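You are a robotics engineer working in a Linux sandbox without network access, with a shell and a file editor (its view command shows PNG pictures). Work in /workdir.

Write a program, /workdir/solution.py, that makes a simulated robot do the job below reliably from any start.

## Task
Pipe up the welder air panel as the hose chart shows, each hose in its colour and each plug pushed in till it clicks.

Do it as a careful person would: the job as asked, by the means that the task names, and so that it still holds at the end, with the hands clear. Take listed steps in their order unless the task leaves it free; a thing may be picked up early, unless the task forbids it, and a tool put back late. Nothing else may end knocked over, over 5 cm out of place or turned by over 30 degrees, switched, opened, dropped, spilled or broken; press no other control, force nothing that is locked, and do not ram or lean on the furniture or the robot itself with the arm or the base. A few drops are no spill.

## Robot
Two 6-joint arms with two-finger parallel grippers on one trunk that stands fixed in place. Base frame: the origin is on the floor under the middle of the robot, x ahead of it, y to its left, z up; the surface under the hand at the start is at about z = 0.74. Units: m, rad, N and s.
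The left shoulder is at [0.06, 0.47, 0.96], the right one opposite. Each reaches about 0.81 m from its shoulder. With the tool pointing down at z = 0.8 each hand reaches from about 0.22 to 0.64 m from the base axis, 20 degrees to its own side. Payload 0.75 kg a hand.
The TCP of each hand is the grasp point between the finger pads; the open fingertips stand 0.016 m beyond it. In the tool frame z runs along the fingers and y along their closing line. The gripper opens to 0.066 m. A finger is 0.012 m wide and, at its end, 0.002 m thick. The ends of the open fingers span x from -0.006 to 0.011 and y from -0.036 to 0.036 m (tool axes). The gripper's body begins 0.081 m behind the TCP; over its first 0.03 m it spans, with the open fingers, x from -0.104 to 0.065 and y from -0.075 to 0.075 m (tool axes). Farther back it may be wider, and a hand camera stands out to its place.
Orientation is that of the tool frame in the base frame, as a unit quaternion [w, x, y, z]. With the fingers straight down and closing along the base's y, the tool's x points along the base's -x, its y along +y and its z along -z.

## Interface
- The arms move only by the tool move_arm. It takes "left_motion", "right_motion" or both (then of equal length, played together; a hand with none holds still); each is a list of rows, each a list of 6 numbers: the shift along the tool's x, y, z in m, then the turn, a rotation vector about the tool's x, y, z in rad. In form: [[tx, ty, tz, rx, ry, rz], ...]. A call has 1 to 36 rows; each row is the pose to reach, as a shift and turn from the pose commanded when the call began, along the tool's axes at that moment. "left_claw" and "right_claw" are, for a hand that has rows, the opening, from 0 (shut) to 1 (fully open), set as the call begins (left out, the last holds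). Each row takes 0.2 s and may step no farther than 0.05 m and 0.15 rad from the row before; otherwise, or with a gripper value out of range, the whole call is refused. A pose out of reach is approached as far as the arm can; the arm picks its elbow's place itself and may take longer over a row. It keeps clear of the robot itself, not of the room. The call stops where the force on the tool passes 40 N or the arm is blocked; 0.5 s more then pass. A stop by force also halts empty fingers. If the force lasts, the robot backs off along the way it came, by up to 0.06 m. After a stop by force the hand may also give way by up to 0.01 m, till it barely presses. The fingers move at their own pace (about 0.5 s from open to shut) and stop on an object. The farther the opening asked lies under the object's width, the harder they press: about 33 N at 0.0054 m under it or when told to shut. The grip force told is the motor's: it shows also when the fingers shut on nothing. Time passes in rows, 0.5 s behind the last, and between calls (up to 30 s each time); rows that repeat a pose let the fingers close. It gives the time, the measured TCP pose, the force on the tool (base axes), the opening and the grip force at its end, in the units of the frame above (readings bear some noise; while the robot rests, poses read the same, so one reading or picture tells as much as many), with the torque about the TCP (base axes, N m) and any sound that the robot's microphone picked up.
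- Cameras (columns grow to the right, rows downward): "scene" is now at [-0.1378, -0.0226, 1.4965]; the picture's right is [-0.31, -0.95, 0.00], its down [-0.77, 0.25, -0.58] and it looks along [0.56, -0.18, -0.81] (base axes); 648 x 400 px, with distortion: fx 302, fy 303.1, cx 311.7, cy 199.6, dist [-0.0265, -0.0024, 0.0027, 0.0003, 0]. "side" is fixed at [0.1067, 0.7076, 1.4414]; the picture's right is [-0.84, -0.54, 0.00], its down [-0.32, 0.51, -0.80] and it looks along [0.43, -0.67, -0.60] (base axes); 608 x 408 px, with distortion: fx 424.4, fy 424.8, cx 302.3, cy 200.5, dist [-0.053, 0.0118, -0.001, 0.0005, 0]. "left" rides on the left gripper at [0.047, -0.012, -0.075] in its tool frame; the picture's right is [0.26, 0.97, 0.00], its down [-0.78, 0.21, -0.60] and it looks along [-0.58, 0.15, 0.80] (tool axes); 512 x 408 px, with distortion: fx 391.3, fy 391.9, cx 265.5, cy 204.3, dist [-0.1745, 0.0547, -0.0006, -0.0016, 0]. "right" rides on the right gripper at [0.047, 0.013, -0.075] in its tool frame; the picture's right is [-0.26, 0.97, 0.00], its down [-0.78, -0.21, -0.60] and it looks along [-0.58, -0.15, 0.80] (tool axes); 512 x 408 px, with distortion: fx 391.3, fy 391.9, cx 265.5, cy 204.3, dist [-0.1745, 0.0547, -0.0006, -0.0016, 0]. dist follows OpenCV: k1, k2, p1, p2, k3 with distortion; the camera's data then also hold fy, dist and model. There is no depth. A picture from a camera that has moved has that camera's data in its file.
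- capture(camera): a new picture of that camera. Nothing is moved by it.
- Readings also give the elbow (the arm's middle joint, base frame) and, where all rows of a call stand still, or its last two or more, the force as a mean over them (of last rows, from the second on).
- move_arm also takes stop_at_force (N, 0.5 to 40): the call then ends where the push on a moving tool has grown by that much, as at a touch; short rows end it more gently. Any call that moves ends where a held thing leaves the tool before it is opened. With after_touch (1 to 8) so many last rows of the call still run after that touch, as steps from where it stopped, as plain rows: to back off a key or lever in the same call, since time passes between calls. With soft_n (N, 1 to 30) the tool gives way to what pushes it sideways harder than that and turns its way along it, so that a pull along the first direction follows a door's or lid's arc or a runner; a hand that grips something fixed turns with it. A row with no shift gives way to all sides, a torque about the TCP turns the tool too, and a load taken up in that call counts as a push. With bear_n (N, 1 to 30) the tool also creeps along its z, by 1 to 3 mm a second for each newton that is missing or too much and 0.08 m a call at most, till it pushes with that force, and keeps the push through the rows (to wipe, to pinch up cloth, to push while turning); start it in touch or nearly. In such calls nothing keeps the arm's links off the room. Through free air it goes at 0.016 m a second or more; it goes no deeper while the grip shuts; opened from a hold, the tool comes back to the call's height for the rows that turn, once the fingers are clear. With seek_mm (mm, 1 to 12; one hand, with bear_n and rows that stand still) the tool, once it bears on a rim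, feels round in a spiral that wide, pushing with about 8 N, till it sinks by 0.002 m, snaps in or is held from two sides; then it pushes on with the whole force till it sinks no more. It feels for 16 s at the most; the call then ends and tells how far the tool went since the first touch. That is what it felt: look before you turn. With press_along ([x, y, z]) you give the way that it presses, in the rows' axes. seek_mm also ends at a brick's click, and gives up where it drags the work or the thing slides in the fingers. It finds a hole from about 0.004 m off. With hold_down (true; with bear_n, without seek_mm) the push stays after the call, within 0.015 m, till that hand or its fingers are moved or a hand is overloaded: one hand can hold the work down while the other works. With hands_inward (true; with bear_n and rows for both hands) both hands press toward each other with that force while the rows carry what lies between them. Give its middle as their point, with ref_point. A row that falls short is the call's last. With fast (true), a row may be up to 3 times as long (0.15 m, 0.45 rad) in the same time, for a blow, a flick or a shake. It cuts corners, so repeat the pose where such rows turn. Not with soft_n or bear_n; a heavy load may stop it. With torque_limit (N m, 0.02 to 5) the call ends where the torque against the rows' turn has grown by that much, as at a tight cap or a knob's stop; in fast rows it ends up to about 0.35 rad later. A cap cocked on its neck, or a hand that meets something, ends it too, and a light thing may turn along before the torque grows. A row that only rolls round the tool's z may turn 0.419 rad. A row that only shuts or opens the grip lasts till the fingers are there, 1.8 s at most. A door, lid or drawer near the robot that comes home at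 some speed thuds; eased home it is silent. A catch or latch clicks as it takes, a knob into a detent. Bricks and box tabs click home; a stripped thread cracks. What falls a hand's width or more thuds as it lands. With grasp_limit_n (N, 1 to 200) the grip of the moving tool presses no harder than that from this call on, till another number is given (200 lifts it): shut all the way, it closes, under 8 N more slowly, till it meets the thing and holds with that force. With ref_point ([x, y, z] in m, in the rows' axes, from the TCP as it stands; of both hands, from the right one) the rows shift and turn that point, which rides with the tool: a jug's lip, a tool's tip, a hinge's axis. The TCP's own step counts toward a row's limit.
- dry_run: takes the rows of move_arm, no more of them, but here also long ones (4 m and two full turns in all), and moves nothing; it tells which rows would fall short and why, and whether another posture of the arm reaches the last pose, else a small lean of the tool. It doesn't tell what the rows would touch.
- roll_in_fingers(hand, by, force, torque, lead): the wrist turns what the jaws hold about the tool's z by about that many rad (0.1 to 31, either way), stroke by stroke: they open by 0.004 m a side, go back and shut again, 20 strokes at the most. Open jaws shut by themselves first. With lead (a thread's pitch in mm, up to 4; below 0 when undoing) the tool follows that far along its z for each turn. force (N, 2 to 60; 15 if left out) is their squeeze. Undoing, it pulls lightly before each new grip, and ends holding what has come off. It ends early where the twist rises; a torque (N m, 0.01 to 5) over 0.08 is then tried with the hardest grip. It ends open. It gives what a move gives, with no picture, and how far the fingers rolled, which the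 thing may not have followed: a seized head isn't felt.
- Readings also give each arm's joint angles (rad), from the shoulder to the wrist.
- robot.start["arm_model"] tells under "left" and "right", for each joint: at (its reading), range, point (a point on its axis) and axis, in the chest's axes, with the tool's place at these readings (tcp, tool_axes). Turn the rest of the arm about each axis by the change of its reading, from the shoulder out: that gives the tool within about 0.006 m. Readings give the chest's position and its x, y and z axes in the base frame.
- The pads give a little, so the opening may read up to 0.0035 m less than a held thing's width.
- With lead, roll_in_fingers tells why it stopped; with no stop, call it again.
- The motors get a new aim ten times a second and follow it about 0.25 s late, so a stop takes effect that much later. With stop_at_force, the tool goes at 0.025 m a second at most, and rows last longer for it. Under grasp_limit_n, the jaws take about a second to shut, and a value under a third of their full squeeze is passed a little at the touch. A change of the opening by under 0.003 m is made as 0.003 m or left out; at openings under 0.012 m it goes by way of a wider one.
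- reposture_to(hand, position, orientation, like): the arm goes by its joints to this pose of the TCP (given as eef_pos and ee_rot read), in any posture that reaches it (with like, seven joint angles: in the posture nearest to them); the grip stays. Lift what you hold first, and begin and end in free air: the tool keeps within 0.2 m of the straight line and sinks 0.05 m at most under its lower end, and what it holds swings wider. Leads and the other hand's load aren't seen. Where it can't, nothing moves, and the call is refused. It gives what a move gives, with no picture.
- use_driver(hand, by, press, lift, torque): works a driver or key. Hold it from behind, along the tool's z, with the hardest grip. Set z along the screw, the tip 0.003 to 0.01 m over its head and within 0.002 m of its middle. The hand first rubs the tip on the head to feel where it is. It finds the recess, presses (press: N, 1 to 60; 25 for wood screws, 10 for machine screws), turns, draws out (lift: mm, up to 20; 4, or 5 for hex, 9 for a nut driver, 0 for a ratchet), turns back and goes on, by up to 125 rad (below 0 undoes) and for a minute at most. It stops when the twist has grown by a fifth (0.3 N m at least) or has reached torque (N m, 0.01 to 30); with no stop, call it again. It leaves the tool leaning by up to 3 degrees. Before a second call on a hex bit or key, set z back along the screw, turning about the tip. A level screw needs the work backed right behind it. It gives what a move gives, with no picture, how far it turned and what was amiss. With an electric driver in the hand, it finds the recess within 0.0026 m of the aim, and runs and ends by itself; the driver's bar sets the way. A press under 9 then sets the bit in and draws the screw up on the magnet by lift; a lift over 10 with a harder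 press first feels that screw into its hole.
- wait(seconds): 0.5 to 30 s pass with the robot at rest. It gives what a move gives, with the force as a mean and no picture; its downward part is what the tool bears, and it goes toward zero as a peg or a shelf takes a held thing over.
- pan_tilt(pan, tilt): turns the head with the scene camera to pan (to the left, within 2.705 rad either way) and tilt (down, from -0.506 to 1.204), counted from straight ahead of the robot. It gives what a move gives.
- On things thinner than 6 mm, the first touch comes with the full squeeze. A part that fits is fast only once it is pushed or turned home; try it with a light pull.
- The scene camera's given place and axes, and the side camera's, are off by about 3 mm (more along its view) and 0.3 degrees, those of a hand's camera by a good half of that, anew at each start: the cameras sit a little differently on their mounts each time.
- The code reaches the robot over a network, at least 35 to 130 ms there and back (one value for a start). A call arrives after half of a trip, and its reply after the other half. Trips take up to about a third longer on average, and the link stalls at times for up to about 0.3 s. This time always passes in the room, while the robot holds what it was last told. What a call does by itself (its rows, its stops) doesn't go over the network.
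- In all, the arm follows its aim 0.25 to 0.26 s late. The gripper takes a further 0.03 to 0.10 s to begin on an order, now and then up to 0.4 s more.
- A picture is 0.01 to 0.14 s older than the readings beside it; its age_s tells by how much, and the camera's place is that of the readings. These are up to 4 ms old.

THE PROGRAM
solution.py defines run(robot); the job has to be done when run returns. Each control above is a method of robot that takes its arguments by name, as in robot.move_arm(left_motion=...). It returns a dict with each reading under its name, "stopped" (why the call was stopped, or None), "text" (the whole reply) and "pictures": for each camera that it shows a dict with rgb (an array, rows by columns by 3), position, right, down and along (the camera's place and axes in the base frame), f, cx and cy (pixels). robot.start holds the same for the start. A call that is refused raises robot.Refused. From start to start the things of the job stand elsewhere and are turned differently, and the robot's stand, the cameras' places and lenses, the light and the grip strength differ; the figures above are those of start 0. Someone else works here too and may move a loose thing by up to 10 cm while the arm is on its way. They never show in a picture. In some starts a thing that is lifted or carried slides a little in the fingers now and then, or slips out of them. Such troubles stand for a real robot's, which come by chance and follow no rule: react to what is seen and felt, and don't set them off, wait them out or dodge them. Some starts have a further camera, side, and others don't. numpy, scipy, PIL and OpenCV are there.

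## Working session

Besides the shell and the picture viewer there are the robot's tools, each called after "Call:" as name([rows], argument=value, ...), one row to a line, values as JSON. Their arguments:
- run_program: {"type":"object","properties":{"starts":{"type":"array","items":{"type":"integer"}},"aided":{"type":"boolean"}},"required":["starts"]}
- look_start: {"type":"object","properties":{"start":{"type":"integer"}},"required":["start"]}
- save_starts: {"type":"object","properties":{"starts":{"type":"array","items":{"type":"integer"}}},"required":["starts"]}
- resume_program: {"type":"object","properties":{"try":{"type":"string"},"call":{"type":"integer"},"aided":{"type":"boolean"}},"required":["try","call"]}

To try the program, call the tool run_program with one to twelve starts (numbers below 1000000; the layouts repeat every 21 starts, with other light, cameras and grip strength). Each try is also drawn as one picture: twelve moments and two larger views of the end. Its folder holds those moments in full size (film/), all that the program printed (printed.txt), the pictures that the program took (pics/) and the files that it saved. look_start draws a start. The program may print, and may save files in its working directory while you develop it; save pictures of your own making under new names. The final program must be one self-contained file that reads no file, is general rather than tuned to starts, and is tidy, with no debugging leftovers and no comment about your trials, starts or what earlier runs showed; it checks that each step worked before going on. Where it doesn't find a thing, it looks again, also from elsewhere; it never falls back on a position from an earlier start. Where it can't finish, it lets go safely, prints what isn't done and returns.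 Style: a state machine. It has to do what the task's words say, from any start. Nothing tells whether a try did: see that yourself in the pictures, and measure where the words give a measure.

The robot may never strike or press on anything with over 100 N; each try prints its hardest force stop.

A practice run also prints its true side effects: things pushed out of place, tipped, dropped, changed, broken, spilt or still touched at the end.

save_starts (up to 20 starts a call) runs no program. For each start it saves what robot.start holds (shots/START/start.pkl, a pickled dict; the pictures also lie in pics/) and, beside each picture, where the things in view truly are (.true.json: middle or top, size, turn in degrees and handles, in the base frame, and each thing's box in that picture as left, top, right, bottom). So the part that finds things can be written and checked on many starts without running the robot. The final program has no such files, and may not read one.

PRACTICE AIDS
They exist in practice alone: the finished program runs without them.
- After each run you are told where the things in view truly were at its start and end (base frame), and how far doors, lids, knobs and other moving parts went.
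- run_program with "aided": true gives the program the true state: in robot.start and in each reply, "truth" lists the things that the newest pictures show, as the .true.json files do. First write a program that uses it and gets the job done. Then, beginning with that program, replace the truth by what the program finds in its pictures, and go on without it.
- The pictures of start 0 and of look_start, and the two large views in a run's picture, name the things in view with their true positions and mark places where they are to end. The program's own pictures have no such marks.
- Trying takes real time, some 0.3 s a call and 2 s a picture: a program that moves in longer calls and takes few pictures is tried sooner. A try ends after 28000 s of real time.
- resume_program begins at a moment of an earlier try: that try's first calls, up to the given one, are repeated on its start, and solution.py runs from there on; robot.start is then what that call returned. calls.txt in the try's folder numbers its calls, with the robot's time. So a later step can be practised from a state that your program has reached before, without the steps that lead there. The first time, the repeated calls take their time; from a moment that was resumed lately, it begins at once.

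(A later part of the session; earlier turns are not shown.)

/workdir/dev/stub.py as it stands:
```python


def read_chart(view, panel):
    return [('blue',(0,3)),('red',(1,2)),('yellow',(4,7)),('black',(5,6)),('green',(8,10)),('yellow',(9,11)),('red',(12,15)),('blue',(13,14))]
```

Call:
run_program(starts=[78,79,80,81,82,83,84,85,86,87,88,89])

```text
start 78: the program ran to its end; ended at 486 s after 316 calls; force stops 0; side effects: none; picture: runs/019_start78/film.png
truly, at the start (base frame, m): blue air hose middle [0.34, 0.217, 0.744]; blue hose plug middle [0.441, 0.267, 0.748], turned -77.0 degrees; blue hose plug middle [0.455, 0.222, 0.748], turned -76.0 degrees; red air hose middle [0.387, 0.337, 0.744]; red hose plug middle [0.481, 0.4, 0.748], turned -68.0 degrees; red hose plug middle [0.499, 0.356, 0.748], turned -68.0 degrees; yellow air hose middle [0.332, 0.132, 0.744]; yellow hose plug middle [0.44, 0.173, 0.748], turned -81.0 degrees; yellow hose plug middle [0.443, 0.125, 0.748], turned -81.0 degrees; black air hose middle [0.341, -0.083, 0.747]; black hose plug middle [0.449, -0.055, 0.748], turned 111.0 degrees; black hose plug middle [0.446, -0.093, 0.75], turned 74.0 degrees; green air hose middle [0.356, -0.003, 0.744]; green hose plug middle [0.449, 0.057, 0.748], turned -72.0 degrees; green hose plug middle [0.471, 0.013, 0.748], turned -70.0 degrees; yellow air hose middle [0.379, -0.296, 0.744]
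truly, at the end (base frame, m): blue air hose middle [0.342, 0.219, 0.744]; blue hose plug middle [0.444, 0.272, 0.748], turned -75.0 degrees; blue hose plug middle [0.456, 0.221, 0.748], turned -76.0 degrees; red air hose middle [0.387, 0.337, 0.744]; red hose plug middle [0.481, 0.4, 0.748], turned -68.0 degrees; red hose plug middle [0.499, 0.356, 0.748], turned -68.0 degrees; yellow air hose middle [0.314, 0.506, 0.744]; yellow hose plug middle [0.426, 0.513, 0.748], turned -100.0 degrees; yellow hose plug middle [0.421, 0.468, 0.748], turned -97.0 degrees; black air hose middle [0.335, 0.151, 0.747]; black hose plug middle [0.452, 0.112, 0.748], turned 86.0 degrees; black hose plug middle [0.429, 0.231, 0.748], turned 116.0 degrees; green air hose middle [0.311, 0.017, 0.744]; green hose plug middle [0.423, 0.008, 0.748], turned -105.0 degrees; green hose plug middle [0.416, -0.012, 0.748], turned -93.0 degrees; yellow air hose middle [0.311, -0.088, 0.745]
NOT seated 1 setbacks 6 clock 486 real 2006

start 79: the program ran to its end; ended at 509 s after 375 calls; force stops 1, the hardest at 40 N; side effects: none; picture: runs/019_start79/film.png
truly, at the start (base frame, m): blue air hose middle [0.322, 0.262, 0.744]; blue hose plug middle [0.421, 0.314, 0.748], turned -71.0 degrees; blue hose plug middle [0.437, 0.269, 0.748], turned -71.0 degrees; red air hose middle [0.335, 0.497, 0.744]; red hose plug middle [0.445, 0.469, 0.748], turned -117.0 degrees; red hose plug middle [0.423, 0.426, 0.748], turned -117.0 degrees; yellow air hose middle [0.256, 0.207, 0.747]; yellow hose plug middle [0.36, 0.239, 0.75], turned 113.0 degrees; yellow hose plug middle [0.362, 0.214, 0.748], turned 88.0 degrees; black air hose middle [0.289, 0.01, 0.744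]; black hose plug middle [0.402, 0.021, 0.748], turned -97.0 degrees; black hose plug middle [0.397, -0.027, 0.748], turned -97.0 degrees; green air hose middle [0.324, 0.095, 0.744]; green hose plug middle [0.431, 0.132, 0.748], turned -82.0 degrees; green hose plug middle [0.437, 0.085, 0.748], turned -84.0 degrees; yellow air hose middle [0.26, -0.209, 0.744]
truly, at the end (base frame, m): blue air hose middle [0.325, 0.262, 0.744]; blue hose plug middle [0.422, 0.315, 0.748], turned -72.0 degrees; blue hose plug middle [0.442, 0.267, 0.748], turned -73.0 degrees; red air hose middle [0.335, 0.497, 0.744]; red hose plug middle [0.445, 0.469, 0.748], turned -117.0 degrees; red hose plug middle [0.423, 0.426, 0.748], turned -117.0 degrees; yellow air hose middle [0.256, 0.207, 0.747]; yellow hose plug middle [0.36, 0.239, 0.75], turned 113.0 degrees; yellow hose plug middle [0.362, 0.214, 0.748], turned 88.0 degrees; black air hose middle [0.265, 0.316, 0.745]; black hose plug middle [0.368, 0.365, 0.748], turned -80.0 degrees; black hose plug middle [0.382, 0.285, 0.748], turned -96.0 degrees; green air hose middle [0.324, 0.095, 0.744]; green hose plug middle [0.431, 0.132, 0.748], turned -83.0 degrees; green hose plug middle [0.437, 0.085, 0.748], turned -84.0 degrees; yellow air hose middle [0.381, -0.068, 0.773]
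NOT seated 3 setbacks 5 clock 509 real 2799

start 80: the program ran to its end; ended at 505 s after 335 calls; force stops 1, the hardest at 40 N; side effects: air pluga on the floor; air plugb on the floor; picture: runs/019_start80/film.png
truly, at the start (base frame, m): blue air hose middle [0.38, 0.124, 0.744]; blue hose plug middle [0.477, 0.172, 0.748], turned -65.0 degrees; blue hose plug middle [0.497, 0.129, 0.748], turned -65.0 degrees; red air hose middle [0.342, 0.255, 0.744]; red hose plug middle [0.455, 0.266, 0.748], turned -97.0 degrees; red hose plug middle [0.449, 0.218, 0.748], turned -97.0 degrees; yellow air hose middle [0.29, 0.068, 0.744]; yellow hose plug middle [0.403, 0.078, 0.748], turned -97.0 degrees; yellow hose plug middle [0.397, 0.031, 0.748], turned -97.0 degrees; black air hose middle [0.285, -0.107, 0.744]; black hose plug middle [0.398, -0.121, 0.748], turned -110.0 degrees; black hose plug middle [0.382, -0.166, 0.748], turned -109.0 degrees; green air hose middle [0.395, -0.012, 0.744]; green hose plug middle [0.501, 0.029, 0.748], turned -81.0 degrees; green hose plug middle [0.509, -0.018, 0.748], turned -81.0 degrees; yellow air hose middle [0.322, -0.336, 0.744]
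truly, at the end (base frame, m): blue air hose middle [0.38, 0.124, 0.744]; blue hose plug middle [0.477, 0.172, 0.748], turned -65.0 degrees; blue hose plug middle [0.497, 0.129, 0.748], turned -65.0 degrees; red air hose middle [0.34, 0.252, 0.744]; red hose plug middle [0.455, 0.266, 0.748], turned -97.0 degrees; red hose plug middle [0.444, 0.204, 0.748], turned -100.0 degrees; yellow air hose middle [0.29, 0.068, 0.744]; yellow hose plug middle [0.403, 0.078, 0.748], turned -97.0 degrees; yellow hose plug middle [0.397, 0.031, 0.748], turned -97.0 degrees; black air hose middle [0.317, 0.171, 0.747]; black hose plug middle [0.419, 0.189, 0.749], turned -89.0 degrees; black hose plug middle [0.409, 0.235, 0.749], turned -49.0 degrees; green air hose middle [0.415, -0.005, 0.744]; green hose plug middle [0.523, 0.026, 0.748], turned -84.0 degrees; green hose plug middle [0.527, -0.011, 0.748], turned -82.0 degrees; yellow air hose middle [0.322, -0.283, 0.744]
NOT seated 2 setbacks 6 clock 505 real 2265

start 81: the program ran to its end; ended at 489 s after 330 calls; force stops 0; side effects: air pluga on the floor; air plugb on the floor; picture: runs/019_start81/film.png
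truly, at the start (base frame, m): blue air hose middle [0.325, 0.286, 0.744]; blue hose plug middle [0.436, 0.312, 0.748], turned -89.0 degrees; blue hose plug middle [0.437, 0.264, 0.748], turned -89.0 degrees; red air hose middle [0.295, 0.431, 0.744]; red hose plug middle [0.407, 0.41, 0.748], turned -113.0 degrees; red hose plug middle [0.388, 0.366, 0.748], turned -113.0 degrees; yellow air hose middle [0.315, 0.189, 0.744]; yellow hose plug middle [0.426, 0.211, 0.748], turned -91.0 degrees; yellow hose plug middle [0.425, 0.164, 0.748], turned -91.0 degrees; black air hose middle [0.296, -0.012, 0.744]; black hose plug middle [0.404, 0.023, 0.748], turned -84.0 degrees; black hose plug middle [0.408, -0.025, 0.748], turned -84.0 degrees; green air hose middle [0.386, 0.008, 0.745]; green hose plug middle [0.487, 0.053, 0.748], turned -73.0 degrees; green hose plug middle [0.502, 0.007, 0.748], turned -73.0 degrees; yellow air hose middle [0.289, -0.239, 0.751]
truly, at the end (base frame, m): blue air hose middle [0.325, 0.286, 0.744]; blue hose plug middle [0.436, 0.312, 0.748], turned -89.0 degrees; blue hose plug middle [0.437, 0.264, 0.748], turned -89.0 degrees; red air hose middle [0.295, 0.431, 0.744]; red hose plug middle [0.407, 0.41, 0.748], turned -113.0 degrees; red hose plug middle [0.388, 0.366, 0.748], turned -113.0 degrees; yellow air hose middle [0.315, 0.545, 0.744]; yellow hose plug middle [0.427, 0.542, 0.748], turned -103.0 degrees; yellow hose plug middle [0.42, 0.519, 0.748], turned -92.0 degrees; black air hose middle [0.296, -0.012, 0.744]; black hose plug middle [0.404, 0.023, 0.748], turned -84.0 degrees; black hose plug middle [0.408, -0.025, 0.748], turned -84.0 degrees; green air hose middle [0.386, 0.008, 0.745]; green hose plug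 middle [0.487, 0.053, 0.748], turned -73.0 degrees; green hose plug middle [0.502, 0.007, 0.748], turned -73.0 degrees; yellow air hose middle [0.281, -0.22, 0.746]
NOT seated 2 setbacks 6 clock 489 real 2199

start 82: the program ran to its end; ended at 484 s after 336 calls; force stops 2, the hardest at 40 N; side effects: none; picture: runs/019_start82/film.png
truly, at the start (base frame, m): blue air hose middle [0.288, 0.278, 0.744]; blue hose plug middle [0.396, 0.316, 0.748], turned -83.0 degrees; blue hose plug middle [0.401, 0.268, 0.748], turned -83.0 degrees; red air hose middle [0.371, 0.433, 0.744]; red hose plug middle [0.483, 0.414, 0.748], turned -112.0 degrees; red hose plug middle [0.465, 0.37, 0.748], turned -112.0 degrees; yellow air hose middle [0.283, 0.205, 0.744]; yellow hose plug middle [0.395, 0.218, 0.748], turned -96.0 degrees; yellow hose plug middle [0.39, 0.17, 0.748], turned -96.0 degrees; black air hose middle [0.332, -0.041, 0.744]; black hose plug middle [0.424, 0.022, 0.748], turned -69.0 degrees; black hose plug middle [0.445, -0.022, 0.748], turned -69.0 degrees; green air hose middle [0.38, 0.114, 0.744]; green hose plug middle [0.477, 0.173, 0.748], turned -71.0 degrees; green hose plug middle [0.493, 0.127, 0.748], turned -71.0 degrees; yellow air hose middle [0.37, -0.179, 0.744]
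truly, at the end (base frame, m): blue air hose middle [0.427, 0.273, 0.771]; blue hose plug middle [0.47, 0.174, 0.751], turned -168.0 degrees; blue hose plug middle [0.538, 0.263, 0.79], turned -91.0 degrees; red air hose middle [0.43, 0.334, 0.774]; red hose plug middle [0.539, 0.359, 0.79], turned -91.0 degrees; red hose plug middle [0.539, 0.305, 0.79], turned -90.0 degrees; yellow air hose middle [0.283, 0.205, 0.744]; yellow hose plug middle [0.395, 0.218, 0.748], turned -96.0 degrees; yellow hose plug middle [0.39, 0.17, 0.748], turned -95.0 degrees; black air hose middle [0.336, -0.044, 0.744]; black hose plug middle [0.435, 0.005, 0.748], turned -75.0 degrees; black hose plug middle [0.446, -0.022, 0.748], turned -67.0 degrees; green air hose middle [0.309, -0.238, 0.747]; green hose plug middle [0.389, -0.317, 0.748], turned -139.0 degrees; green hose plug middle [0.414, -0.237, 0.749], turned -83.0 degrees; yellow air hose middle [0.37, -0.179, 0.744]
NOT seated 3 setbacks 5 clock 484 real 2144

start 83: the program ran to its end; ended at 492 s after 321 calls; force stops 0; side effects: none; picture: runs/019_start83/film.png
truly, at the start (base frame, m): blue air hose middle [0.352, 0.183, 0.744]; blue hose plug middle [0.455, 0.227, 0.748], turned -77.0 degrees; blue hose plug middle [0.467, 0.183, 0.748], turned -81.0 degrees; red air hose middle [0.277, 0.243, 0.744]; red hose plug middle [0.369, 0.313, 0.748], turned -64.0 degrees; red hose plug middle [0.386, 0.267, 0.748], turned -64.0 degrees; yellow air hose middle [0.321, 0.11, 0.744]; yellow hose plug middle [0.431, 0.134, 0.748], turned -91.0 degrees; yellow hose plug middle [0.431, 0.086, 0.748], turned -91.0 degrees; black air hose middle [0.306, -0.129, 0.744]; black hose plug middle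 [0.41, -0.084, 0.748], turned -79.0 degrees; black hose plug middle [0.42, -0.131, 0.748], turned -79.0 degrees; green air hose middle [0.306, -0.005, 0.744]; green hose plug middle [0.415, 0.026, 0.748], turned -86.0 degrees; green hose plug middle [0.418, -0.022, 0.748], turned -86.0 degrees; yellow air hose middle [0.321, -0.277, 0.746]
truly, at the end (base frame, m): blue air hose middle [0.352, 0.183, 0.744]; blue hose plug middle [0.455, 0.227, 0.748], turned -77.0 degrees; blue hose plug middle [0.467, 0.183, 0.748], turned -81.0 degrees; red air hose middle [0.277, 0.243, 0.744]; red hose plug middle [0.369, 0.313, 0.748], turned -64.0 degrees; red hose plug middle [0.386, 0.267, 0.748], turned -64.0 degrees; yellow air hose middle [0.321, 0.11, 0.744]; yellow hose plug middle [0.431, 0.134, 0.748], turned -91.0 degrees; yellow hose plug middle [0.431, 0.086, 0.748], turned -91.0 degrees; black air hose middle [0.31, 0.368, 0.747]; black hose plug middle [0.416, 0.359, 0.749], turned -101.0 degrees; black hose plug middle [0.419, 0.391, 0.748], turned -72.0 degrees; green air hose middle [0.307, -0.005, 0.744]; green hose plug middle [0.415, 0.026, 0.748], turned -86.0 degrees; green hose plug middle [0.419, -0.022, 0.748], turned -87.0 degrees; yellow air hose middle [0.34, -0.198, 0.744]
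NOT seated 2 setbacks 5 clock 491 real 2133

start 84: the program ran to its end; ended at 508 s after 360 calls; force stops 0; side effects: none; picture: runs/019_start84/film.png
truly, at the start (base frame, m): blue air hose middle [0.273, 0.181, 0.744]; blue hose plug middle [0.351, 0.263, 0.748], turned -56.0 degrees; blue hose plug middle [0.378, 0.223, 0.748], turned -56.0 degrees; red air hose middle [0.315, 0.291, 0.744]; red hose plug middle [0.413, 0.341, 0.748], turned -70.0 degrees; red hose plug middle [0.43, 0.296, 0.748], turned -70.0 degrees; yellow air hose middle [0.285, 0.08, 0.744]; yellow hose plug middle [0.363, 0.162, 0.748], turned -56.0 degrees; yellow hose plug middle [0.39, 0.123, 0.748], turned -56.0 degrees; black air hose middle [0.383, -0.053, 0.744]; black hose plug middle [0.493, -0.024, 0.748], turned -87.0 degrees; black hose plug middle [0.495, -0.072, 0.748], turned -87.0 degrees; green air hose middle [0.356, 0.123, 0.753]; green hose plug middle [0.462, 0.094, 0.748], turned -113.0 degrees; green hose plug middle [0.443, 0.051, 0.748], turned -113.0 degrees; yellow air hose middle [0.395, -0.258, 0.744]
truly, at the end (base frame, m): blue air hose middle [0.273, 0.181, 0.744]; blue hose plug middle [0.352, 0.264, 0.748], turned -56.0 degrees; blue hose plug middle [0.378, 0.223, 0.748], turned -56.0 degrees; red air hose middle [0.418, 0.295, 0.761]; red hose plug middle [0.496, 0.393, 0.748], turned -48.0 degrees; red hose plug middle [0.538, 0.255, 0.79], turned -90.0 degrees; yellow air hose middle [0.285, 0.08, 0.744]; yellow hose plug middle [0.363, 0.162, 0.748], turned -56.0 degrees; yellow hose plug middle [0.39, 0.123, 0.748], turned -56.0 degrees; black air hose middle [0.383, -0.057, 0.744]; black hose plug middle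 [0.493, -0.024, 0.748], turned -87.0 degrees; black hose plug middle [0.494, -0.078, 0.748], turned -86.0 degrees; green air hose middle [0.356, 0.123, 0.753]; green hose plug middle [0.462, 0.094, 0.748], turned -113.0 degrees; green hose plug middle [0.444, 0.051, 0.748], turned -112.0 degrees; yellow air hose middle [0.314, -0.033, 0.746]
NOT seated 3 setbacks 6 clock 508 real 2105

start 85: the program ran to its end; ended at 506 s after 353 calls; force stops 1, the hardest at 40 N; side effects: none; picture: runs/019_start85/film.png
truly, at the start (base frame, m): blue air hose middle [0.313, 0.268, 0.744]; blue hose plug middle [0.426, 0.26, 0.748], turned -106.0 degrees; blue hose plug middle [0.413, 0.214, 0.748], turned -106.0 degrees; red air hose middle [0.357, 0.376, 0.744]; red hose plug middle [0.463, 0.418, 0.748], turned -81.0 degrees; red hose plug middle [0.47, 0.37, 0.748], turned -81.0 degrees; yellow air hose middle [0.354, 0.138, 0.744]; yellow hose plug middle [0.464, 0.163, 0.748], turned -90.0 degrees; yellow hose plug middle [0.464, 0.115, 0.748], turned -90.0 degrees; black air hose middle [0.312, -0.058, 0.744]; black hose plug middle [0.419, -0.021, 0.748], turned -83.0 degrees; black hose plug middle [0.425, -0.068, 0.748], turned -83.0 degrees; green air hose middle [0.346, 0.037, 0.744]; green hose plug middle [0.453, 0.074, 0.748], turned -83.0 degrees; green hose plug middle [0.458, 0.027, 0.748], turned -83.0 degrees; yellow air hose middle [0.296, -0.276, 0.744]
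truly, at the end (base frame, m): blue air hose middle [0.324, 0.439, 0.746]; blue hose plug middle [0.42, 0.516, 0.748], turned -67.0 degrees; blue hose plug middle [0.441, 0.396, 0.749], turned -96.0 degrees; red air hose middle [0.362, 0.367, 0.744]; red hose plug middle [0.463, 0.42, 0.748], turned -76.0 degrees; red hose plug middle [0.477, 0.362, 0.748], turned -79.0 degrees; yellow air hose middle [0.315, 0.294, 0.746]; yellow hose plug middle [0.393, 0.385, 0.749], turned -53.0 degrees; yellow hose plug middle [0.44, 0.276, 0.748], turned -87.0 degrees; black air hose middle [0.306, 0.151, 0.746]; black hose plug middle [0.41, 0.17, 0.749], turned -87.0 degrees; black hose plug middle [0.364, 0.245, 0.748], turned -26.0 degrees; green air hose middle [0.429, -0.071, 0.775]; green hose plug middle [0.537, -0.021, 0.791], turned -89.0 degrees; green hose plug middle [0.539, -0.117, 0.79], turned -90.0 degrees; yellow air hose middle [0.297, -0.277, 0.744]
NOT seated 1 setbacks 6 clock 506 real 3682

start 86: the program ran to its end; ended at 487 s after 290 calls; force stops 0; side effects: none; picture: runs/019_start86/film.png
truly, at the start (base frame, m): blue air hose middle [0.383, 0.117, 0.744]; blue hose plug middle [0.49, 0.154, 0.748], turned -81.0 degrees; blue hose plug middle [0.497, 0.106, 0.748], turned -81.0 degrees; red air hose middle [0.369, 0.217, 0.744]; red hose plug middle [0.473, 0.261, 0.748], turned -79.0 degrees; red hose plug middle [0.482, 0.214, 0.748], turned -79.0 degrees; yellow air hose middle [0.317, 0.027, 0.744]; yellow hose plug middle [0.415, 0.084, 0.748], turned -72.0 degrees; yellow hose plug middle [0.429, 0.038, 0.748], turned -72.0 degrees; black air hose middle [0.292, -0.138, 0.746]; black hose plug middle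 [0.405, -0.128, 0.748], turned -95.0 degrees; black hose plug middle [0.401, -0.17, 0.748], turned -95.0 degrees; green air hose middle [0.401, -0.112, 0.744]; green hose plug middle [0.512, -0.089, 0.748], turned -90.0 degrees; green hose plug middle [0.511, -0.137, 0.748], turned -90.0 degrees; yellow air hose middle [0.316, -0.346, 0.744]
truly, at the end (base frame, m): blue air hose middle [0.307, 0.361, 0.746]; blue hose plug middle [0.414, 0.367, 0.749], turned -92.0 degrees; blue hose plug middle [0.412, 0.399, 0.748], turned -62.0 degrees; red air hose middle [0.309, 0.436, 0.744]; red hose plug middle [0.421, 0.441, 0.748], turned -99.0 degrees; red hose plug middle [0.417, 0.42, 0.748], turned -86.0 degrees; yellow air hose middle [0.304, 0.194, 0.744]; yellow hose plug middle [0.411, 0.225, 0.748], turned -85.0 degrees; yellow hose plug middle [0.414, 0.201, 0.748], turned -75.0 degrees; black air hose middle [0.3, 0.054, 0.744]; black hose plug middle [0.411, 0.073, 0.748], turned -93.0 degrees; black hose plug middle [0.409, 0.024, 0.748], turned -93.0 degrees; green air hose middle [0.31, -0.008, 0.744]; green hose plug middle [0.422, -0.017, 0.748], turned -103.0 degrees; green hose plug middle [0.416, -0.034, 0.748], turned -92.0 degrees; yellow air hose middle [0.405, -0.196, 0.759]
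NOT seated 0 setbacks 6 clock 487 real 1929

start 87: the program ran to its end; ended at 493 s after 335 calls; force stops 4, the hardest at 40 N; side effects: none; picture: runs/019_start87/film.png
truly, at the start (base frame, m): blue air hose middle [0.349, 0.272, 0.744]; blue hose plug middle [0.462, 0.258, 0.748], turned -109.0 degrees; blue hose plug middle [0.447, 0.213, 0.748], turned -109.0 degrees; red air hose middle [0.386, 0.437, 0.744]; red hose plug middle [0.496, 0.411, 0.748], turned -116.0 degrees; red hose plug middle [0.476, 0.368, 0.748], turned -116.0 degrees; yellow air hose middle [0.304, 0.117, 0.744]; yellow hose plug middle [0.41, 0.156, 0.748], turned -82.0 degrees; yellow hose plug middle [0.416, 0.109, 0.748], turned -82.0 degrees; black air hose middle [0.361, -0.022, 0.747]; black hose plug middle [0.473, -0.021, 0.748], turned -104.0 degrees; black hose plug middle [0.461, -0.068, 0.748], turned -104.0 degrees; green air hose middle [0.38, 0.101, 0.747]; green hose plug middle [0.49, 0.11, 0.748], turned -95.0 degrees; green hose plug middle [0.486, 0.062, 0.748], turned -95.0 degrees; yellow air hose middle [0.3, -0.203, 0.744]
truly, at the end (base frame, m): blue air hose middle [0.31, 0.444, 0.744]; blue hose plug middle [0.415, 0.476, 0.748], turned -87.0 degrees; blue hose plug middle [0.425, 0.441, 0.748], turned -81.0 degrees; red air hose middle [0.311, 0.535, 0.744]; red hose plug middle [0.424, 0.533, 0.748], turned -102.0 degrees; red hose plug middle [0.417, 0.51, 0.748], turned -91.0 degrees; yellow air hose middle [0.324, 0.324, 0.746]; yellow hose plug middle [0.431, 0.3, 0.748], turned -112.0 degrees; yellow hose plug middle [0.43, 0.324, 0.749], turned -81.0 degrees; black air hose middle [0.316, 0.131, 0.744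]; black hose plug middle [0.417, 0.177, 0.748], turned -82.0 degrees; black hose plug middle [0.427, 0.133, 0.748], turned -80.0 degrees; green air hose middle [0.322, -0.136, 0.746]; green hose plug middle [0.439, -0.129, 0.748], turned -97.0 degrees; green hose plug middle [0.417, -0.195, 0.748], turned -104.0 degrees; yellow air hose middle [0.3, -0.204, 0.744]
NOT seated 0 setbacks 7 clock 493 real 2302

start 88: the program ran to its end; ended at 496 s after 339 calls; force stops 3, the hardest at 40 N; side effects: none; picture: runs/019_start88/film.png
truly, at the start (base frame, m): blue air hose middle [0.329, 0.33, 0.744]; blue hose plug middle [0.436, 0.371, 0.748], turned -81.0 degrees; blue hose plug middle [0.443, 0.323, 0.748], turned -81.0 degrees; red air hose middle [0.343, 0.455, 0.744]; red hose plug middle [0.453, 0.482, 0.748], turned -88.0 degrees; red hose plug middle [0.455, 0.434, 0.748], turned -88.0 degrees; yellow air hose middle [0.289, 0.261, 0.744]; yellow hose plug middle [0.402, 0.264, 0.748], turned -101.0 degrees; yellow hose plug middle [0.392, 0.218, 0.748], turned -100.0 degrees; black air hose middle [0.309, 0.066, 0.744]; black hose plug middle [0.419, 0.092, 0.748], turned -89.0 degrees; black hose plug middle [0.42, 0.044, 0.748], turned -89.0 degrees; green air hose middle [0.394, 0.183, 0.745]; green hose plug middle [0.473, 0.263, 0.748], turned -91.0 degrees; green hose plug middle [0.47, 0.214, 0.748], turned -93.0 degrees; yellow air hose middle [0.305, -0.153, 0.744]
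truly, at the end (base frame, m): blue air hose middle [0.329, 0.33, 0.744]; blue hose plug middle [0.436, 0.371, 0.748], turned -81.0 degrees; blue hose plug middle [0.443, 0.323, 0.748], turned -81.0 degrees; red air hose middle [0.308, 0.63, 0.744]; red hose plug middle [0.419, 0.617, 0.748], turned -109.0 degrees; red hose plug middle [0.41, 0.585, 0.748], turned -102.0 degrees; yellow air hose middle [0.289, 0.261, 0.744]; yellow hose plug middle [0.402, 0.264, 0.748], turned -101.0 degrees; yellow hose plug middle [0.392, 0.218, 0.748], turned -100.0 degrees; black air hose middle [0.309, 0.066, 0.744]; black hose plug middle [0.419, 0.092, 0.748], turned -89.0 degrees; black hose plug middle [0.42, 0.053, 0.748], turned -84.0 degrees; green air hose middle [0.4, 0.171, 0.744]; green hose plug middle [0.474, 0.263, 0.748], turned -91.0 degrees; green hose plug middle [0.497, 0.14, 0.748], turned -128.0 degrees; yellow air hose middle [0.344, 0.068, 0.747]
NOT seated 3 setbacks 5 clock 496 real 2081

start 89: the program ran to its end; ended at 491 s after 336 calls; force stops 1, the hardest at 40 N; side effects: none; picture: runs/019_start89/film.png
truly, at the start (base frame, m): blue air hose middle [0.304, 0.158, 0.744]; blue hose plug middle [0.415, 0.183, 0.748], turned -90.0 degrees; blue hose plug middle [0.415, 0.135, 0.748], turned -90.0 degrees; red air hose middle [0.314, 0.238, 0.744]; red hose plug middle [0.422, 0.275, 0.748], turned -84.0 degrees; red hose plug middle [0.427, 0.227, 0.748], turned -84.0 degrees; yellow air hose middle [0.287, 0.011, 0.744]; yellow hose plug middle [0.388, 0.061, 0.748], turned -76.0 degrees; yellow hose plug middle [0.399, 0.014, 0.748], turned -76.0 degrees; black air hose middle [0.318, -0.149, 0.744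]; black hose plug middle [0.43, -0.134, 0.748], turned -95.0 degrees; black hose plug middle [0.426, -0.181, 0.748], turned -95.0 degrees; green air hose middle [0.398, -0.092, 0.744]; green hose plug middle [0.509, -0.067, 0.748], turned -89.0 degrees; green hose plug middle [0.509, -0.115, 0.748], turned -89.0 degrees; yellow air hose middle [0.381, -0.385, 0.748]
truly, at the end (base frame, m): blue air hose middle [0.348, 0.258, 0.744]; blue hose plug middle [0.453, 0.22, 0.748], turned -121.0 degrees; blue hose plug middle [0.444, 0.202, 0.748], turned -108.0 degrees; red air hose middle [0.429, 0.181, 0.775]; red hose plug middle [0.538, 0.209, 0.79], turned -90.0 degrees; red hose plug middle [0.539, 0.155, 0.79], turned -90.0 degrees; yellow air hose middle [0.434, -0.004, 0.776]; yellow hose plug middle [0.538, 0.071, 0.79], turned -90.0 degrees; yellow hose plug middle [0.539, -0.079, 0.79], turned -91.0 degrees; black air hose middle [0.322, -0.147, 0.744]; black hose plug middle [0.432, -0.122, 0.748], turned -92.0 degrees; black hose plug middle [0.433, -0.175, 0.748], turned -92.0 degrees; green air hose middle [0.399, -0.087, 0.744]; green hose plug middle [0.51, -0.067, 0.748], turned -92.0 degrees; green hose plug middle [0.509, -0.114, 0.748], turned -94.0 degrees; yellow air hose middle [0.313, 0.099, 0.746]
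NOT seated 4 setbacks 5 clock 490 real 2092
```

```bash
cd /workdir && ls && ls runs | tail -30 && wc -l src/*.py && cat build.sh
```

```text
build.sh
dev
pics
runs
shots
solution.py
src
src_008
src_010
src_012
src_016
src_017
src_018
start0
017_start60
017_start61
017_start62
017_start63
017_start64
017_start65
018_start66
018_start67
018_start68
018_start69
018_start70
018_start71
018_start72
018_start73
018_start74
018_start75
018_start76
018_start77
019_start78
019_start79
019_start80
019_start81
019_start82
019_start83
019_start84
019_start85
019_start86
019_start87
019_start88
019_start89
   240 src/a_base.py
    96 src/b_panel.py
   321 src/b_plug.py
    57 src/b_sheet.py
   318 src/c_arm.py
   504 src/d_plan.py
   517 src/e_job.py
  2053 total
#!/bin/bash
# usage: build.sh LIMIT [extra files]   (dev build)   |   build.sh final
cd /workdir
if [ "$1" = final ]; then cat src/[a-z]_*.py > solution.py; exit; fi
L=$1; shift
python - "$L" "$@" <<'P'
import sys,glob
s=''.join(open(f).read() for f in sorted(glob.glob('src/[a-z]_*.py')))
if 'def read_chart' not in s: s+=open('dev/stub.py').read()
s+=open('dev/tail.py').read().replace('LIMIT_PLACEHOLDER',sys.argv[1]).replace('EXTRA_PLACEHOLDER',''.join(open(f).read() for f in sys.argv[2:]))
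open('solution.py','w').write(s); compile(s,'s','exec')
P
```

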